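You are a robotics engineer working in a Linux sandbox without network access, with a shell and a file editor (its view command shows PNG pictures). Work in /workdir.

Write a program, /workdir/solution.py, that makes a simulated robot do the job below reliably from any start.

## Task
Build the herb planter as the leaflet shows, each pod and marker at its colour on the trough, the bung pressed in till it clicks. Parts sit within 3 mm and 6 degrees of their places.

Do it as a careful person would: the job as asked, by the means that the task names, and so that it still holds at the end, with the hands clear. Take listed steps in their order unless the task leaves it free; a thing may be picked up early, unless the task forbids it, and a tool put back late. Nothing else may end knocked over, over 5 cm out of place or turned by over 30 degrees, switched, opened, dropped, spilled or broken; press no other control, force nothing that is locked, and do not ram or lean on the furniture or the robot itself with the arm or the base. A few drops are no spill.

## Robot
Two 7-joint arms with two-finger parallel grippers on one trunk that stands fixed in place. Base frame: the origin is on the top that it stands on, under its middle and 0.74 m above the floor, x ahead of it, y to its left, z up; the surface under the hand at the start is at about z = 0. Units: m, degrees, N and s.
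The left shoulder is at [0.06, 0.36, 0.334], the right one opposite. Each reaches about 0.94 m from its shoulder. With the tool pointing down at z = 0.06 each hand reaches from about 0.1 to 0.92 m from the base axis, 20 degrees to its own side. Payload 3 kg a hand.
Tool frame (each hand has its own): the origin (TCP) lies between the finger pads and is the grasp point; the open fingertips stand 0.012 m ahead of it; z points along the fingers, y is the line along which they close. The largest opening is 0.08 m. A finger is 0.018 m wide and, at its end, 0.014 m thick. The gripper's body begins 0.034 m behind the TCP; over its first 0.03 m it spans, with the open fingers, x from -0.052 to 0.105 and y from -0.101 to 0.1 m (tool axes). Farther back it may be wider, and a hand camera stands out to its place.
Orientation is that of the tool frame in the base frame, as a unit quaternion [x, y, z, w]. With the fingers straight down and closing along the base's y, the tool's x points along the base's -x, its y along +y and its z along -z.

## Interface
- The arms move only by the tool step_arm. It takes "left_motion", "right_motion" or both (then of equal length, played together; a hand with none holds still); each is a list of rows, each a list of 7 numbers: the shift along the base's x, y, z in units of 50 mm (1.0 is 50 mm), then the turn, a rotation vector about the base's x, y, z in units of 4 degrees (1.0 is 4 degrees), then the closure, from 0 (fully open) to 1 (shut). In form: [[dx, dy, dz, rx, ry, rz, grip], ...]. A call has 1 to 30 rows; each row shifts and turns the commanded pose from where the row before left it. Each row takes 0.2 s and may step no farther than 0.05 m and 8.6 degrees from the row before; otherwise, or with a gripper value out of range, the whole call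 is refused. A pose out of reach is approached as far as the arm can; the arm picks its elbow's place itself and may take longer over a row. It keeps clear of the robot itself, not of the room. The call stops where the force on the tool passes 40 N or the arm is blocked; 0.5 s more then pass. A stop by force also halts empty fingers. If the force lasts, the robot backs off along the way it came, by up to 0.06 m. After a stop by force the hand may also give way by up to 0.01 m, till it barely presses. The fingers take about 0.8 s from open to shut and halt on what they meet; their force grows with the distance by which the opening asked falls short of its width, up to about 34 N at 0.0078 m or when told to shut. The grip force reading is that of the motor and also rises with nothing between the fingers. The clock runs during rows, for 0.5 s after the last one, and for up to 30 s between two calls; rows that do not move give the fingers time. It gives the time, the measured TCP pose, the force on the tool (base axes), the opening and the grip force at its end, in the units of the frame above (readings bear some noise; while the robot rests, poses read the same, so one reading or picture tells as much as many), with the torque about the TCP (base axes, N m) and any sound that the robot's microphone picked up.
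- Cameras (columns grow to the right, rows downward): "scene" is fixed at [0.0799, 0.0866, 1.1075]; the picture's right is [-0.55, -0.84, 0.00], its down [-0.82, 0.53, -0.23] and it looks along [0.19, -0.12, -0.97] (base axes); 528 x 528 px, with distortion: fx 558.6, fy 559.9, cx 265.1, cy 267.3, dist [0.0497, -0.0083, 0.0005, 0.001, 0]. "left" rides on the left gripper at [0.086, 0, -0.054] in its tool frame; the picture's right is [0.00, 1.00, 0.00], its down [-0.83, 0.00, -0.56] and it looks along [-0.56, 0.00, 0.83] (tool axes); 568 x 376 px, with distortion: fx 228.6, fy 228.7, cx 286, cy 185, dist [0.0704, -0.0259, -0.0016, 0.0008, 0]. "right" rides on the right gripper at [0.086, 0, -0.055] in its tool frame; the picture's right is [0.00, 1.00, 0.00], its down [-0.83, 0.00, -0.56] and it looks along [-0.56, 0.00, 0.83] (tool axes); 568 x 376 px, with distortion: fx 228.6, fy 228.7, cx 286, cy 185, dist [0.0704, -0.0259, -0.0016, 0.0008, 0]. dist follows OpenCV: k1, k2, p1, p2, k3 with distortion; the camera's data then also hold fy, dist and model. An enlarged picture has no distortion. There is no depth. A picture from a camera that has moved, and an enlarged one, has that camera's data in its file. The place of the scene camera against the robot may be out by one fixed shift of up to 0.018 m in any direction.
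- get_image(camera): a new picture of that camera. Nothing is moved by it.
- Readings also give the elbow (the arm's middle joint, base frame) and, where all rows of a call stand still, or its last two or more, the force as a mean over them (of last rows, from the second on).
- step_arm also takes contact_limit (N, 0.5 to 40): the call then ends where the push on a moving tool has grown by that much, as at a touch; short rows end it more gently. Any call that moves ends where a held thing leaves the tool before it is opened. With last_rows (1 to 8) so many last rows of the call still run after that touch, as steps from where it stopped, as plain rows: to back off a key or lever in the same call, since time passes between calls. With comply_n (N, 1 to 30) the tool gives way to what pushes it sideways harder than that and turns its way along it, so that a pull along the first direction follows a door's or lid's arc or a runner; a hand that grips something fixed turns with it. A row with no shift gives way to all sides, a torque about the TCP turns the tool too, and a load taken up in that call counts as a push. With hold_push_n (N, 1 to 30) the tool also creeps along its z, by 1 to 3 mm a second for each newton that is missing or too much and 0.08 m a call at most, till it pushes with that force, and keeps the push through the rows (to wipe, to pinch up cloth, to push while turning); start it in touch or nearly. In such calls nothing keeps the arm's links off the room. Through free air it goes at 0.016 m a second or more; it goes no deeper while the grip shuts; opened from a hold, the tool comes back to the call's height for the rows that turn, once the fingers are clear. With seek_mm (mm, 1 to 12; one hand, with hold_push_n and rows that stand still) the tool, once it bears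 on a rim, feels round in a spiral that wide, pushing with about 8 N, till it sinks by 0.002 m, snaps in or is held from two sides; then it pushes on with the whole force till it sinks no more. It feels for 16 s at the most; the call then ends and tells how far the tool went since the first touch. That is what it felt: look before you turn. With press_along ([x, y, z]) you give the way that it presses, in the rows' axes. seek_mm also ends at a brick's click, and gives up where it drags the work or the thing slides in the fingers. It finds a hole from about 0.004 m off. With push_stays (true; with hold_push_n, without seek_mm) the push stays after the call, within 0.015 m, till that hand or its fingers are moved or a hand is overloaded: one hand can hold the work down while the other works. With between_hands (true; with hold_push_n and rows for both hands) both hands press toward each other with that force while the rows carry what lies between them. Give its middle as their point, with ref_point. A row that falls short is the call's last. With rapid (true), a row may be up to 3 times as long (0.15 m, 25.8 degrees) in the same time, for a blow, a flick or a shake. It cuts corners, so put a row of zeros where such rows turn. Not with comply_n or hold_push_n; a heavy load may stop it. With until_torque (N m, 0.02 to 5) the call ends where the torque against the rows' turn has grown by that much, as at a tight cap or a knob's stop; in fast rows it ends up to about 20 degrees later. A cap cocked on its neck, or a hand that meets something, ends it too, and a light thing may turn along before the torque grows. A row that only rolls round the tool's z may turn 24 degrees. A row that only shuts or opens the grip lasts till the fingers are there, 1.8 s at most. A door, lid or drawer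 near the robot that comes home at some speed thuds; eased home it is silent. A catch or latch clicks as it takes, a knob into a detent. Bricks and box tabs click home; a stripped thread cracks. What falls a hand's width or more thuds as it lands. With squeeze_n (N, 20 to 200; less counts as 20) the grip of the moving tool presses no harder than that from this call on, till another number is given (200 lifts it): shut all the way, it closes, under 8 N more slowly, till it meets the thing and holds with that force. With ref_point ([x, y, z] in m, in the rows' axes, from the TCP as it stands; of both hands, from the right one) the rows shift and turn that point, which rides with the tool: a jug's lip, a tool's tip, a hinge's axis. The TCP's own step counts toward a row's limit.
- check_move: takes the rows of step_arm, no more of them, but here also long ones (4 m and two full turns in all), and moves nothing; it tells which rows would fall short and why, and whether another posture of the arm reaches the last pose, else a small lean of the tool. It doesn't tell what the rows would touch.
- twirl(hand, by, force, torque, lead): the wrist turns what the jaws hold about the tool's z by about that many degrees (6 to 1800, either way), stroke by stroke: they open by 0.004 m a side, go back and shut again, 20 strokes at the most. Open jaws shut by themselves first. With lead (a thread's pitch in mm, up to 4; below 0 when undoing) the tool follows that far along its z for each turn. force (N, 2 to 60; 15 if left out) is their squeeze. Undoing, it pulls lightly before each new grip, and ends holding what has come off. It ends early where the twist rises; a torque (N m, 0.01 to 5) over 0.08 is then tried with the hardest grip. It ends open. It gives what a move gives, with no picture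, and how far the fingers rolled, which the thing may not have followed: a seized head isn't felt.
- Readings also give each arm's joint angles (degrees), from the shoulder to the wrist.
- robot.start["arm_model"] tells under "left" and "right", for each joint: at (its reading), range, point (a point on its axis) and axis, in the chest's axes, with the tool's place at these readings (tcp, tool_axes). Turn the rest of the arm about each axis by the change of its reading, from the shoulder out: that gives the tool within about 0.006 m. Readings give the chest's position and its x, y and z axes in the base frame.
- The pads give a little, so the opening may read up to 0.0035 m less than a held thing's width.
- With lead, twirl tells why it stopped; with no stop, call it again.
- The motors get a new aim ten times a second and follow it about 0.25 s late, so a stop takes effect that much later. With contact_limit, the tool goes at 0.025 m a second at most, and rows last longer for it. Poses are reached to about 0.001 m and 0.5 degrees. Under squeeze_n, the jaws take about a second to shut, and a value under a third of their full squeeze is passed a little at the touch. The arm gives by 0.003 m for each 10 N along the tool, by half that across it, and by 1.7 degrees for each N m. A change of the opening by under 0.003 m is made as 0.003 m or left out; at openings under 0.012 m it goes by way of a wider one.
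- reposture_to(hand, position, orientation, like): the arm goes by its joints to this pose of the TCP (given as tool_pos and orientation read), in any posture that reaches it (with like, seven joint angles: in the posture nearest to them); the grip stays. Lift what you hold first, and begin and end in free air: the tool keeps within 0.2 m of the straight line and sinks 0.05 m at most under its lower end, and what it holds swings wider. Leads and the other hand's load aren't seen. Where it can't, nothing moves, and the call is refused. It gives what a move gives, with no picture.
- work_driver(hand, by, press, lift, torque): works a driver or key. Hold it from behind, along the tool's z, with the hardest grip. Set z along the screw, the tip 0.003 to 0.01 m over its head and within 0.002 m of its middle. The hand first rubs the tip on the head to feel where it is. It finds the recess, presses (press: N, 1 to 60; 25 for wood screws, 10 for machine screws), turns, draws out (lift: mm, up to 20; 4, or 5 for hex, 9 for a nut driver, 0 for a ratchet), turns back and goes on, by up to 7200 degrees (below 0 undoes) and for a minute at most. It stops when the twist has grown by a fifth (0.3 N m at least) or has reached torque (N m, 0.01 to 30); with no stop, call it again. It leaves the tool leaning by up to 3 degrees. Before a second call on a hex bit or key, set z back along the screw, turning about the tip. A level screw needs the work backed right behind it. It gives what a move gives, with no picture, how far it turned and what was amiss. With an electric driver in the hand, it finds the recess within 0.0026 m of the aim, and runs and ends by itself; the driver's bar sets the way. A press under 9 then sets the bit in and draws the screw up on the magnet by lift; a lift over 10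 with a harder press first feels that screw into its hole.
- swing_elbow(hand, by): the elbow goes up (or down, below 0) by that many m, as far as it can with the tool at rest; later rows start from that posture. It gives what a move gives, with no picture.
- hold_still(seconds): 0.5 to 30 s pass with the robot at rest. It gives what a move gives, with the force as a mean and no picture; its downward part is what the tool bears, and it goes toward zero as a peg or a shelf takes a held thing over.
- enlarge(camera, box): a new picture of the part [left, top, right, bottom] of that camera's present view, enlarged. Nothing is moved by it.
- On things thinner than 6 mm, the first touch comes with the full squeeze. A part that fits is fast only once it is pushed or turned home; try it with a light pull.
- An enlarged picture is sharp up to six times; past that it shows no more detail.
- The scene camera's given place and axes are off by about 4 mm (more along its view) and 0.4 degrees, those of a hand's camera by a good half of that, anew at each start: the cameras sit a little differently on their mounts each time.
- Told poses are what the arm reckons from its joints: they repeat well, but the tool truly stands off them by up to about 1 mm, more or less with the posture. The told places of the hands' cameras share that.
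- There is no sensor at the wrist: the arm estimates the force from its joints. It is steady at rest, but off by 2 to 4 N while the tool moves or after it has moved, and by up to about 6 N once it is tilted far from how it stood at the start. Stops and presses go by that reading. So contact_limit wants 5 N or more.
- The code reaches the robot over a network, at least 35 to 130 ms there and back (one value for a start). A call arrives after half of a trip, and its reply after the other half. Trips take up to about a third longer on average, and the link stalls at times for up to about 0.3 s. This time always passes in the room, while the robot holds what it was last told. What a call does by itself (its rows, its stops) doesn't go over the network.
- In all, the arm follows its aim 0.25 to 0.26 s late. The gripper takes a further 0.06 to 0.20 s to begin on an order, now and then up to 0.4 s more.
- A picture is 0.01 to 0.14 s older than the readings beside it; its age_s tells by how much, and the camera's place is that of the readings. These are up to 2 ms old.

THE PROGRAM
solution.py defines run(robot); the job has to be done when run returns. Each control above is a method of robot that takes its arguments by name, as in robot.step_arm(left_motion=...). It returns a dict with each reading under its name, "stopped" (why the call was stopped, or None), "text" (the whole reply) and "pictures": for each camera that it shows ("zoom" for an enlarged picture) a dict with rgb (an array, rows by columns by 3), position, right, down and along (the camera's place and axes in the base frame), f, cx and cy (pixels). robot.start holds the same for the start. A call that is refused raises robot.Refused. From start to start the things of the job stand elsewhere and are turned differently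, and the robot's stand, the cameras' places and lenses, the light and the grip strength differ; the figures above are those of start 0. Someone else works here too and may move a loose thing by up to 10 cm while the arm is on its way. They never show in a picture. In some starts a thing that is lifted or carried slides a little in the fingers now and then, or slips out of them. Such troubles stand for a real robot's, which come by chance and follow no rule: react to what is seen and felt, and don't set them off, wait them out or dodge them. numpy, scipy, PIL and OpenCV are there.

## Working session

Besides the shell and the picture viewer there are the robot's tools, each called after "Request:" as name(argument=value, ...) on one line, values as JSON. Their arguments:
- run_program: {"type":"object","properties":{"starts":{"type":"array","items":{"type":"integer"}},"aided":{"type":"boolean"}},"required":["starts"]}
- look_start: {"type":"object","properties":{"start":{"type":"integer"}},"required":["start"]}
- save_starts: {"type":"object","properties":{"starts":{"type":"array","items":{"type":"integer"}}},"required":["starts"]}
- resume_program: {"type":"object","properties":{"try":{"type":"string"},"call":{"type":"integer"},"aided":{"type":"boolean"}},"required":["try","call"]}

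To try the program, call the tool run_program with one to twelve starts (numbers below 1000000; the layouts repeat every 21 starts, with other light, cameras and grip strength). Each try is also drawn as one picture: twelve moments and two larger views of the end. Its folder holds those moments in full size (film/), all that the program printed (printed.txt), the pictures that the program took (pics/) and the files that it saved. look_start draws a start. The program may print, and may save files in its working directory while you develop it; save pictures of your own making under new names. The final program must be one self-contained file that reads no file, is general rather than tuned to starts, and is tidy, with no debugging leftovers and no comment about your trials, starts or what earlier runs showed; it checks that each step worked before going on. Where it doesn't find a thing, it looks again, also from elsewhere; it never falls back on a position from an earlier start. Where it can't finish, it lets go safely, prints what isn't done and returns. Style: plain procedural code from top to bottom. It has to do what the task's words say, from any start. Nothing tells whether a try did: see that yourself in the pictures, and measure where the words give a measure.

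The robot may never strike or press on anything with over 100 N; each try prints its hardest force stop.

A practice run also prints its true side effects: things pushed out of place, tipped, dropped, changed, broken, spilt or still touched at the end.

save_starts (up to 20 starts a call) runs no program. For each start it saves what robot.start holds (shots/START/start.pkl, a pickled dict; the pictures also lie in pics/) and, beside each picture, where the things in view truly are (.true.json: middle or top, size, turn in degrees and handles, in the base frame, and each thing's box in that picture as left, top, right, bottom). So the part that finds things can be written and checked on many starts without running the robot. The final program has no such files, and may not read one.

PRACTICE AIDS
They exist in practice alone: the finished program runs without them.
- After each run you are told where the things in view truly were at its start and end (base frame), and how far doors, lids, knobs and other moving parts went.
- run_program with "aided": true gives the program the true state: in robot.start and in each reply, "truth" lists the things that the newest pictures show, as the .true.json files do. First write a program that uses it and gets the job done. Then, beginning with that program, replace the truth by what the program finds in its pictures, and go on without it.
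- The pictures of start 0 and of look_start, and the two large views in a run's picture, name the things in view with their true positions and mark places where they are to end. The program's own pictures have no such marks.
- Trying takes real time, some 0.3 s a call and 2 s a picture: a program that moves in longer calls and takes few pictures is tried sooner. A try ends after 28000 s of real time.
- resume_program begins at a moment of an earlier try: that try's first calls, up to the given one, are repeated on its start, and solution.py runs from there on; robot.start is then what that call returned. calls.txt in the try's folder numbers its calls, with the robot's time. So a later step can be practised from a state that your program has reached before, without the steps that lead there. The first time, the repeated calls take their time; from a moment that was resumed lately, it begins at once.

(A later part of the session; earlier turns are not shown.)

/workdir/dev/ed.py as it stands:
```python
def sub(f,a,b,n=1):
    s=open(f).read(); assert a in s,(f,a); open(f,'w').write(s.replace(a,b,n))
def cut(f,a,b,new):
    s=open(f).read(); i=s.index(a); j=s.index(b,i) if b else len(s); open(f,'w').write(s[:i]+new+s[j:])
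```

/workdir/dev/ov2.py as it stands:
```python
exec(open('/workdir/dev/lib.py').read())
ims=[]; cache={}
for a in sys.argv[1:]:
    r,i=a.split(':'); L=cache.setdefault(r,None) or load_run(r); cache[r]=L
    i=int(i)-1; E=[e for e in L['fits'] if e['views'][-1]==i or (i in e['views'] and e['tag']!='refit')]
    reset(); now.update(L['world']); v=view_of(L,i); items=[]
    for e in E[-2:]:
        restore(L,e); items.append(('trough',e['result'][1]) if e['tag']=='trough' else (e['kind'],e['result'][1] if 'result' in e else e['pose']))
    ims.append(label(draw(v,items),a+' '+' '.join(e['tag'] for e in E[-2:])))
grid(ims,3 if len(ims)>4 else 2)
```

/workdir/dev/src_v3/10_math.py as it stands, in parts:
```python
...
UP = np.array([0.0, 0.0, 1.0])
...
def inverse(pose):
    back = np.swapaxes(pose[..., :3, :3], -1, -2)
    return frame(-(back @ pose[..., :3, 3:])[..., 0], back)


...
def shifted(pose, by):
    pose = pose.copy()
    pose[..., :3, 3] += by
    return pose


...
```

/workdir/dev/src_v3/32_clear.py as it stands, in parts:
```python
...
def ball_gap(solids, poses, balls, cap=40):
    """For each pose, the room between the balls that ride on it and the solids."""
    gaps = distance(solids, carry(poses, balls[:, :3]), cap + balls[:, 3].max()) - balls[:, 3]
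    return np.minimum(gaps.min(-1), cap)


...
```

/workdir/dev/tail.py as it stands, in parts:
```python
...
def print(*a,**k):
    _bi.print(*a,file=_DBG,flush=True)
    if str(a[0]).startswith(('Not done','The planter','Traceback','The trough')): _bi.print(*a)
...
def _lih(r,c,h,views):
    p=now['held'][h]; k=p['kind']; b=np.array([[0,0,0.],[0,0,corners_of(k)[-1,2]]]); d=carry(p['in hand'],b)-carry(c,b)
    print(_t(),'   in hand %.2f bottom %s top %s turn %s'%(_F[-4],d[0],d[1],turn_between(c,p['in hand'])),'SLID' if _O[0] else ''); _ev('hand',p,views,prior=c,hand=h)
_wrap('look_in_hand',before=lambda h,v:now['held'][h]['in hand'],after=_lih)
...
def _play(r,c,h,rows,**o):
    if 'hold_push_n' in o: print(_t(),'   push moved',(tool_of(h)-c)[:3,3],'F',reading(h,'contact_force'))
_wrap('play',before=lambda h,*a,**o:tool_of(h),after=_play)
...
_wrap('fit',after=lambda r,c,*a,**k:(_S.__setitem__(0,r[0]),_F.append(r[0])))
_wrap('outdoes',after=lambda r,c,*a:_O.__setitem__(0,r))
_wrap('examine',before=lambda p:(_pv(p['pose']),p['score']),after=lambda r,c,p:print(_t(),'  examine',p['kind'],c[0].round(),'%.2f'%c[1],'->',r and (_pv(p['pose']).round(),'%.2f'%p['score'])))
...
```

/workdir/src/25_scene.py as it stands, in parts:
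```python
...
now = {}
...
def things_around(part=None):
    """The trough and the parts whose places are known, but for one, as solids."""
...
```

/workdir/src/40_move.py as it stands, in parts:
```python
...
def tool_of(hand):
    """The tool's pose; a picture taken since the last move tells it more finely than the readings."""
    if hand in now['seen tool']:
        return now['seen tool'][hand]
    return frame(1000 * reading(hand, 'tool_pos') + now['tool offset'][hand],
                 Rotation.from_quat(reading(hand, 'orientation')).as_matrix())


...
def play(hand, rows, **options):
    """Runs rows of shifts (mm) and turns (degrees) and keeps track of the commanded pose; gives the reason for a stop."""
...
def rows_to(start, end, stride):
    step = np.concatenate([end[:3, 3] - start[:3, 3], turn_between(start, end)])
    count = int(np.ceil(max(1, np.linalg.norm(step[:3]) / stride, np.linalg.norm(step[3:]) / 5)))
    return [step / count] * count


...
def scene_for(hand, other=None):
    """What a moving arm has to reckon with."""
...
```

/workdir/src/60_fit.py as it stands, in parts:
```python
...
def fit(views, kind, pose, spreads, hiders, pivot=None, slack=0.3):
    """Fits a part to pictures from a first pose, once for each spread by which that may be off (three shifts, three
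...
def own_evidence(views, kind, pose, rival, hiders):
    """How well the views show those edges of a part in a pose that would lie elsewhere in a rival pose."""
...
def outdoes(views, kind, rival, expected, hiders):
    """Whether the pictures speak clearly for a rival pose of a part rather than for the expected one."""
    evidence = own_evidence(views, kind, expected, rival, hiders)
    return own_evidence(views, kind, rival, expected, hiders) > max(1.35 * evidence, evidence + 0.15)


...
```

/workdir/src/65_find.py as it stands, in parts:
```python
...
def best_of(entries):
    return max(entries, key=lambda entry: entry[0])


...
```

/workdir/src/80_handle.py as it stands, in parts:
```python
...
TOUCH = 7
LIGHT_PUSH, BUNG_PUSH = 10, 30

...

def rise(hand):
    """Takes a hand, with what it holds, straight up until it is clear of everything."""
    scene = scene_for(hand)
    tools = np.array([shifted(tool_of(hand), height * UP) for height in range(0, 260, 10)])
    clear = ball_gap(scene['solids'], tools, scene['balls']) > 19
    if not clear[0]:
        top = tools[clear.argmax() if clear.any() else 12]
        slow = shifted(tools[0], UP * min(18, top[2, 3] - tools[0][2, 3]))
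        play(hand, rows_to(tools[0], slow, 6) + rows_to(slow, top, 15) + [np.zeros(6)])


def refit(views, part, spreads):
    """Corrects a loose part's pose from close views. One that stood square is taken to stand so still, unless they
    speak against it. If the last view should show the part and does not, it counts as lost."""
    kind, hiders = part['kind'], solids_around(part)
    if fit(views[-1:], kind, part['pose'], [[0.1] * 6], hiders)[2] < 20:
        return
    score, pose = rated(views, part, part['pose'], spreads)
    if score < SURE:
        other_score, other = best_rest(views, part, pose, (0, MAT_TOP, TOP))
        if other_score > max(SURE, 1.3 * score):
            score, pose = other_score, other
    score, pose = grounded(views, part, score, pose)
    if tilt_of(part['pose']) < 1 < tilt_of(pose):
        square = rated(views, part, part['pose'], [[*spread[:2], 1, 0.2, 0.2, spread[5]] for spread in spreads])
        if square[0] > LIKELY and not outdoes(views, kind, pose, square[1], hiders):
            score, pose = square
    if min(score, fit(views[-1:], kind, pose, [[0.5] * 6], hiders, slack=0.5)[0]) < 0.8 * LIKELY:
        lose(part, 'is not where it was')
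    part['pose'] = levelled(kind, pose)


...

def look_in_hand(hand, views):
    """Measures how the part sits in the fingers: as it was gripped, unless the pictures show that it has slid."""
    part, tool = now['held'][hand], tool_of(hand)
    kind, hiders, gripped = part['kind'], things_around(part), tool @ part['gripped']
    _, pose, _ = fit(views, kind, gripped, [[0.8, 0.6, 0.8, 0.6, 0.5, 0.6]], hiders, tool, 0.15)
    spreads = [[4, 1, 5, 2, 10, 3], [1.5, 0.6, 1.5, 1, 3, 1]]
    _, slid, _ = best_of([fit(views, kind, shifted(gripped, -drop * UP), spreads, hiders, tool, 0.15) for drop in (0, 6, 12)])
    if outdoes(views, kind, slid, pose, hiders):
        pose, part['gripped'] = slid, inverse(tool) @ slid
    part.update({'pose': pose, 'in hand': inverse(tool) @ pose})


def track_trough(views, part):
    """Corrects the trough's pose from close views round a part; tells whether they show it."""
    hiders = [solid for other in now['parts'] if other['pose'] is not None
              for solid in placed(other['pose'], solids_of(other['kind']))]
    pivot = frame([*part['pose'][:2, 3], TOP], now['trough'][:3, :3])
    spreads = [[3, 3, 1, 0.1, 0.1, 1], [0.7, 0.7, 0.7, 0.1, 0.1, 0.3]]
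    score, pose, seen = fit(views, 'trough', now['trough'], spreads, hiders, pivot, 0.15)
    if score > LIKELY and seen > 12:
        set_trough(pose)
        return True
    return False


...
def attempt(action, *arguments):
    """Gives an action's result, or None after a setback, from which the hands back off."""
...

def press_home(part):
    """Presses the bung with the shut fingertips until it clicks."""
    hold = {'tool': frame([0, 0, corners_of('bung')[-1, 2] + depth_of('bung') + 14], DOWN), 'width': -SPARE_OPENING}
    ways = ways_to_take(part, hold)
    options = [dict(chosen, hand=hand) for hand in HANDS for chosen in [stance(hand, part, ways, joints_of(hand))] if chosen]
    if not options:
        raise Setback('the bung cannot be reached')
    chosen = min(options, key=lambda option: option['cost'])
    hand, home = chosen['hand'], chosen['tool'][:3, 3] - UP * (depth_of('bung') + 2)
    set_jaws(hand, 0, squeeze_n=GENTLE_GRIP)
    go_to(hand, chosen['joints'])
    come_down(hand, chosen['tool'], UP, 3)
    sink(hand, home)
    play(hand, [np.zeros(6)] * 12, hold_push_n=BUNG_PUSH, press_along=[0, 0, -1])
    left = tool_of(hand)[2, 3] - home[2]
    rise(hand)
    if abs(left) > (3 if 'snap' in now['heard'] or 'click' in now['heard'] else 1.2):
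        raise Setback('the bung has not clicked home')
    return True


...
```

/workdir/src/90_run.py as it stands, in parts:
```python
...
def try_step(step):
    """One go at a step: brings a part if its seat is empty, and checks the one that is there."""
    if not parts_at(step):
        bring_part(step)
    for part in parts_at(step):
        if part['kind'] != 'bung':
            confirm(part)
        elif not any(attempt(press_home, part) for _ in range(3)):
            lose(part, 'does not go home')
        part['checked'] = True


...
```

View /workdir/dev/v.png

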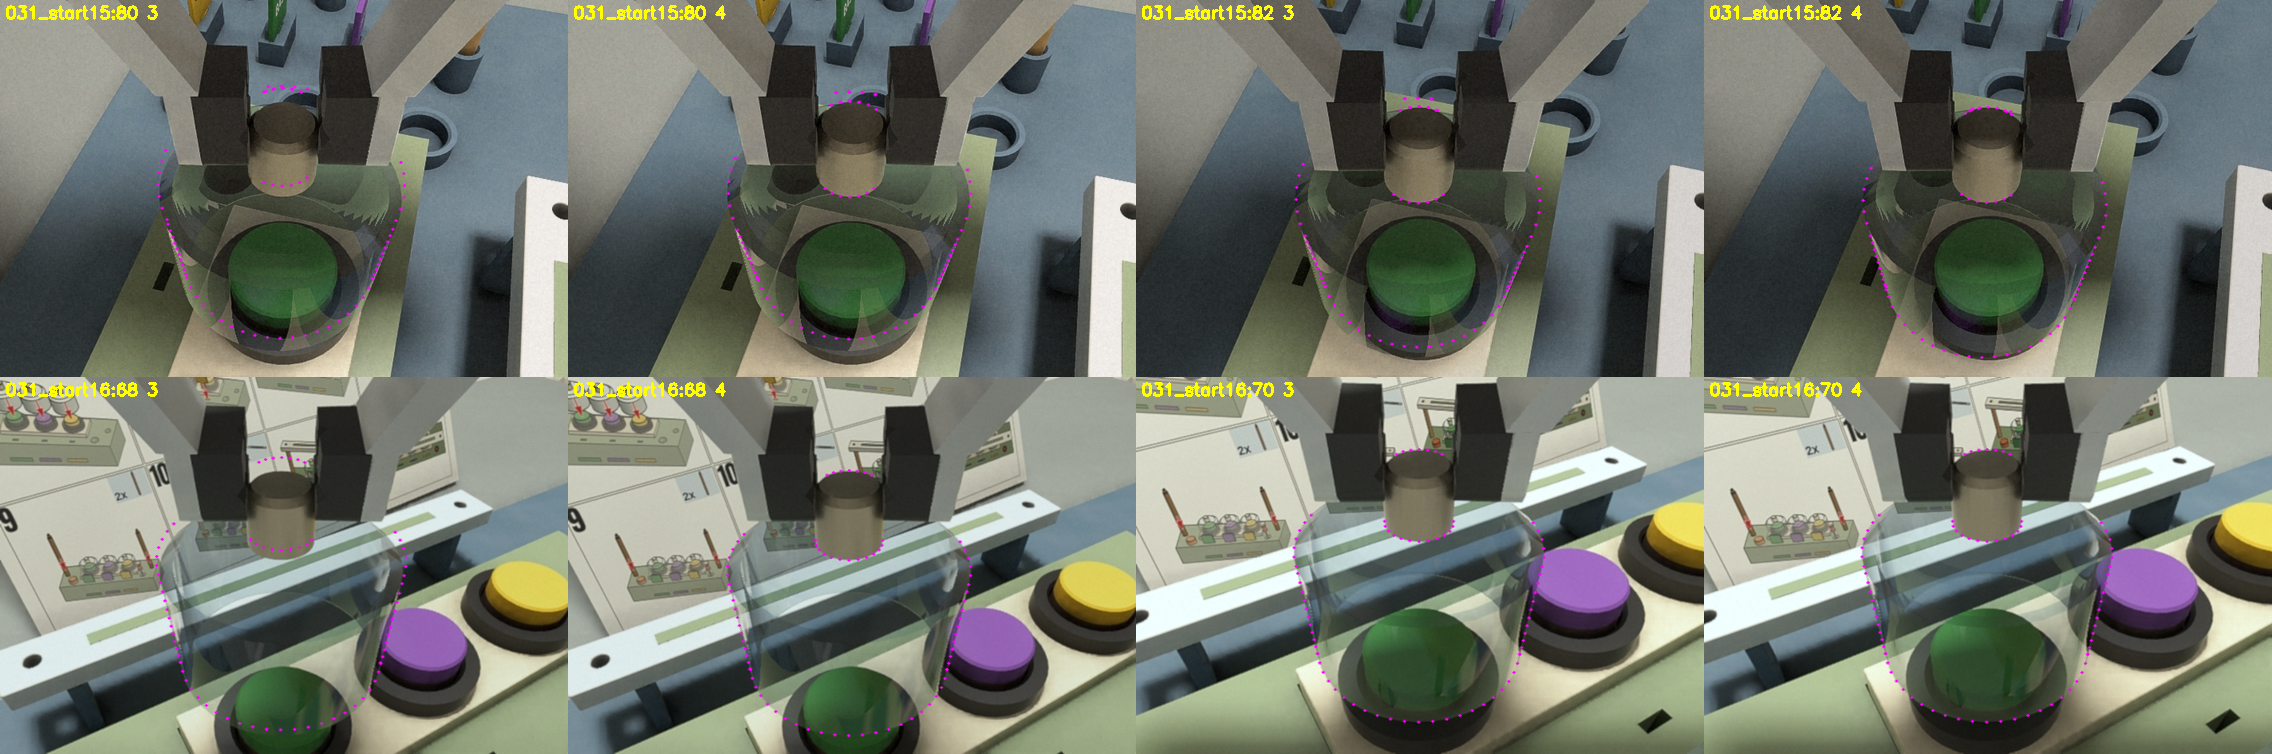

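```bash
cd /workdir && cat > dev/e1.py <<'E'
exec(open('dev/ed.py').read())
cut('src/80_handle.py','def look_in_hand(','def track_trough(','''def look_in_hand(hand, views):
    """Measures how the part sits in the fingers: as it was gripped, unless the pictures show that it has slid or,
    beyond that, turned."""
    part, tool = now['held'][hand], tool_of(hand)
    kind, hiders, gripped = part['kind'], things_around(part), tool @ part['gripped']
    close = [0.8, 0.6, 0.8, 0.6, 0.5, 0.6]
    _, pose, _ = fit(views, kind, gripped, [close], hiders, tool, 0.15)
    for spreads in ([[2, 0.6, 3.5, 0.6, 0.5, 0.6], close], [[4, 1, 5, 2, 10, 3], [1.5, 0.6, 1.5, 1, 3, 1]]):
        _, rival, _ = best_of([fit(views, kind, shifted(gripped, -drop * UP), spreads, hiders, tool, 0.15) for drop in (1, 6, 12)])
        if outdoes(views, kind, rival, pose, hiders):
            pose, part['gripped'] = rival, inverse(tool) @ rival
    part.update({'pose': pose, 'in hand': inverse(tool) @ pose})


''')
sub('src/60_fit.py','''    return own_evidence(views, kind, rival, expected, hiders) > max(1.35 * evidence, evidence + 0.15)''',
'''    margin = 0.25 if kind == 'dome' else 0.15
    return own_evidence(views, kind, rival, expected, hiders) > max(1.35 * evidence, evidence + margin)''')
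cut('src/80_handle.py','def rise(','def refit(','''def rise(hand):
    """Takes a hand, with what it holds, straight up until it is clear of everything; after a stop it starts anew."""
    for _ in range(3):
        scene = scene_for(hand)
        tools = np.array([shifted(tool_of(hand), height * UP) for height in range(0, 260, 10)])
        clear = ball_gap(scene['solids'], tools, scene['balls']) > 19
        top = tools[clear.argmax() if clear.any() else 12]
        slow = shifted(tools[0], UP * min(18, top[2, 3] - tools[0][2, 3]))
        if clear[0] or not play(hand, rows_to(tools[0], slow, 6) + rows_to(slow, top, 15) + [np.zeros(6)]):
            return


''')
sub('src/80_handle.py','def press_home(part):','def press_home(part, push):')
sub('src/80_handle.py','''    play(hand, [np.zeros(6)] * 12, hold_push_n=BUNG_PUSH, press_along=[0, 0, -1])
''','''    play(hand, [[0, 0, -1, 0, 0, 0]] * 26, contact_limit=push)
''')
sub('src/80_handle.py','LIGHT_PUSH, BUNG_PUSH = 10, 30','LIGHT_PUSH = 10\nBUNG_PUSHES = (30, 35, 40)')
sub('src/90_run.py','attempt(press_home, part) for _ in range(3)','attempt(press_home, part, push) for push in BUNG_PUSHES')
sub('dev/tail.py',"_F[-4]","_F[-7]")
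sub('dev/tail.py',"'SLID' if _O[0] else ''","'SLID' if any(_O[-2:]) else ''")
sub('dev/tail.py',"_O.__setitem__(0,r)","_O.append(r)")
sub('dev/tail.py',"if 'hold_push_n' in o: print","if 'hold_push_n' in o or o.get('contact_limit',0)>20: print")
E
python3 dev/e1.py; dev/build.sh dev/tail.py; grep -n "yellow marker" runs/031_start18/debug.txt | cut -c1-200; grep -n "confirm" runs/031_start18/debug.txt | sed -n 11,13p
```

```text
2316 lines
2:    plate 0.65 | basket 0.51 | basket 0.48 | basket 0.46 | green pod 0.51 | purple pod 0.56 | yellow pod 0.64 | dome 0.57 | dome 0.51 | dome 0.43 | green marker 0.64 | purple marker 0.72 | yellow ma
152:[ 639 107] == yellow marker: right cost 27 lean 23 yaw 2 at [171. 199.  10.   0. -88.]  (2s)
131:[ 552  96]    confirm 0.75 [-0.07  0.46 -0.05 -0.05 -0.01  0.14] 
143:[ 588 103]    confirm 0.76 [-0.22  0.16 -0.21 -0.37 -0.    0.2 ] 
167:[ 684 116]    confirm 0.75 [ 0.12 -0.7   0.04 -0.47 -0.13 -0.13] 
```

```bash
cd /workdir && export OMP_NUM_THREADS=1 OPENBLAS_NUM_THREADS=1; python3 dev/ov2.py 031_start18:108 031_start18:110 031_start18:116 031_start18:103; python3 - <<'E'
import cv2,numpy as np
a=cv2.imread('/workdir/dev/v.png'); f=cv2.imread('/workdir/runs/031_start18/film.png'); print(a.shape,f.shape)
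E
ls runs/031_start18/film | head -20
```

```text
(754, 2272, 3) (1000, 1280, 3)
00_0s.png
01_26s.png
02_94s.png
03_123s.png
04_174s.png
05_223s.png
06_320s.png
07_397s.png
08_567s.png
09_710s.png
10_921s.png
11_988s.pngTraceback (most recent call last):
  File "/workdir/dev/ov2.py", line 5, in <module>
    i=int(i)-1; E=[e for e in L['fits'] if e['views'][-1]==i or (i in e['views'] and e['tag']!='refit')]
                                           ~~~~~~~~~~^^^^
IndexError: list index out of range
```

View /workdir/dev/v.png

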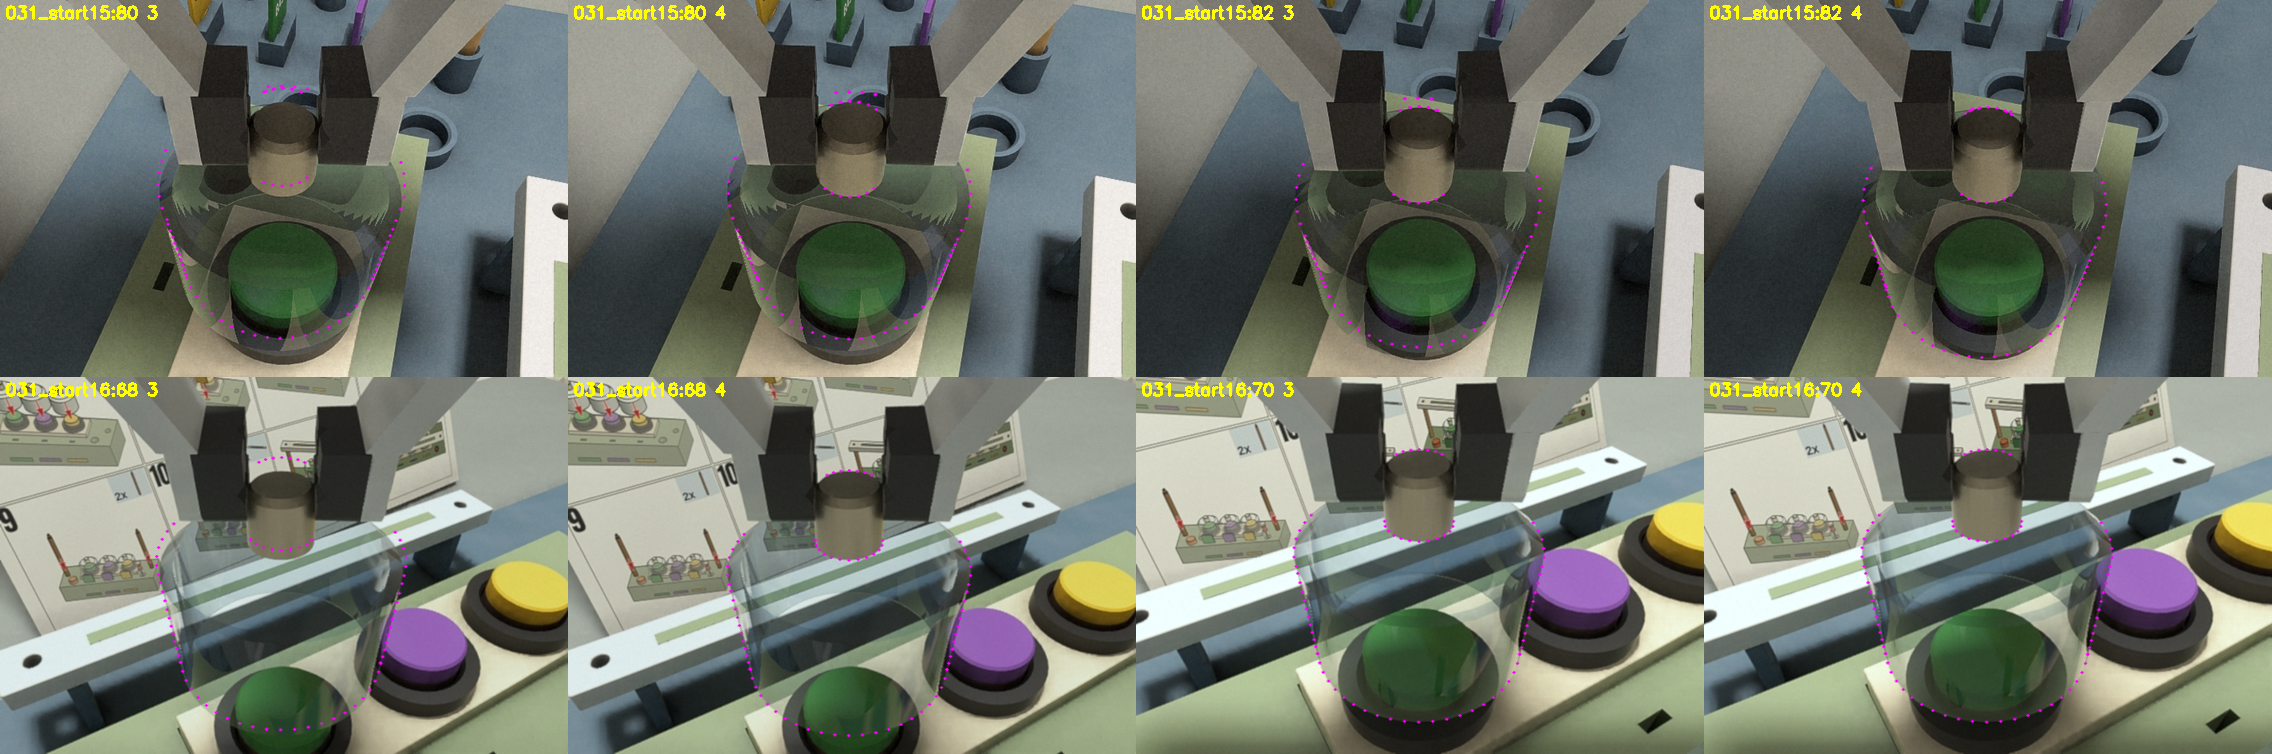

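View /workdir/runs/031_start18/film.png

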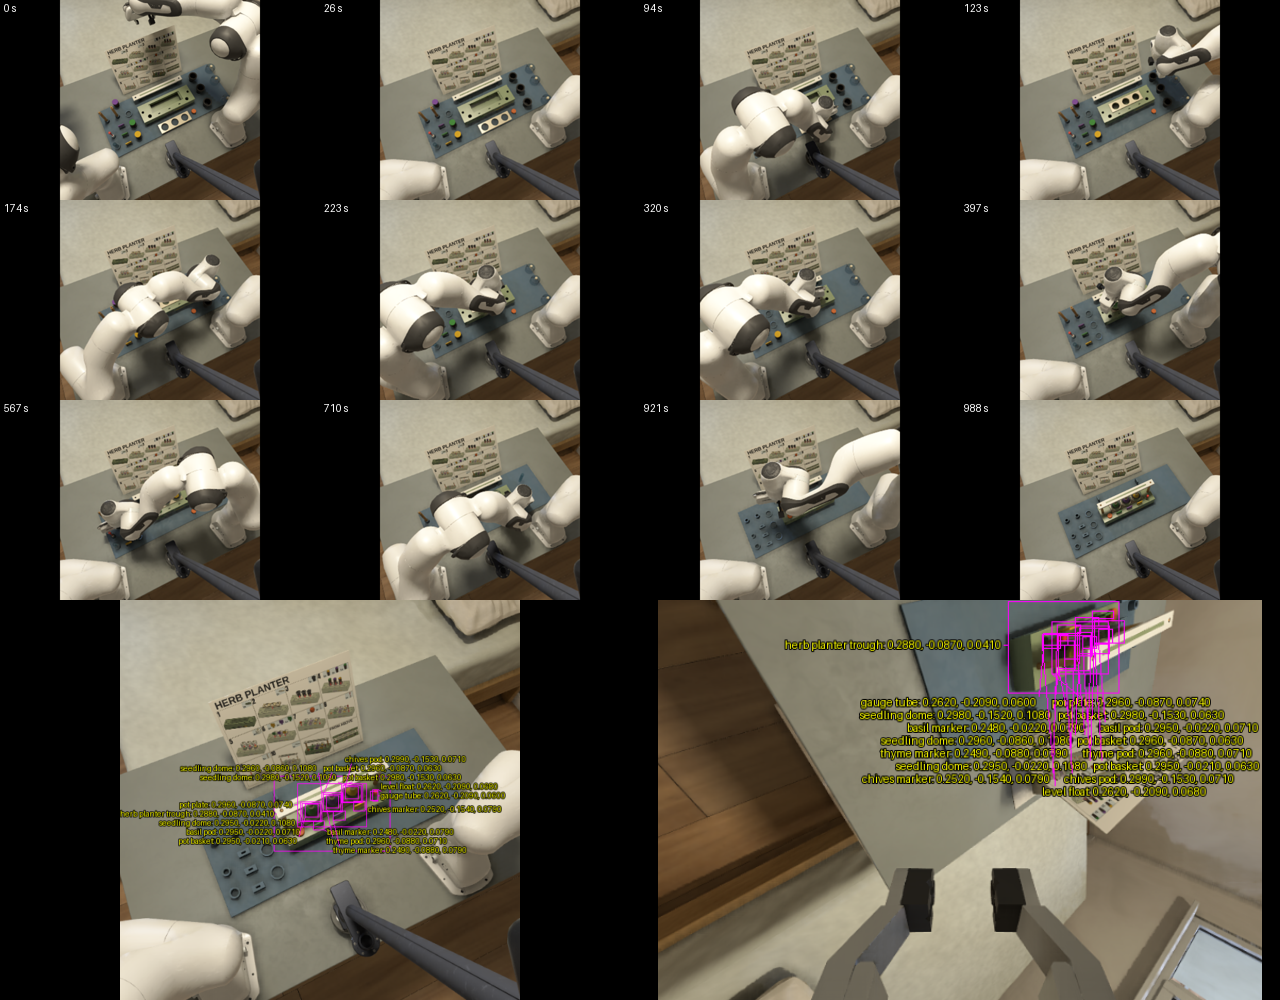

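```bash
cd /workdir && export OMP_NUM_THREADS=1 OPENBLAS_NUM_THREADS=1; sed -i "s/if e\['views'\]\[-1\]==i/if e['views'][-1:]==[i]/" dev/ov2.py; python3 dev/ov2.py 031_start18:108 031_start18:110 031_start18:116 031_start18:103
```

```text
(no output)
```

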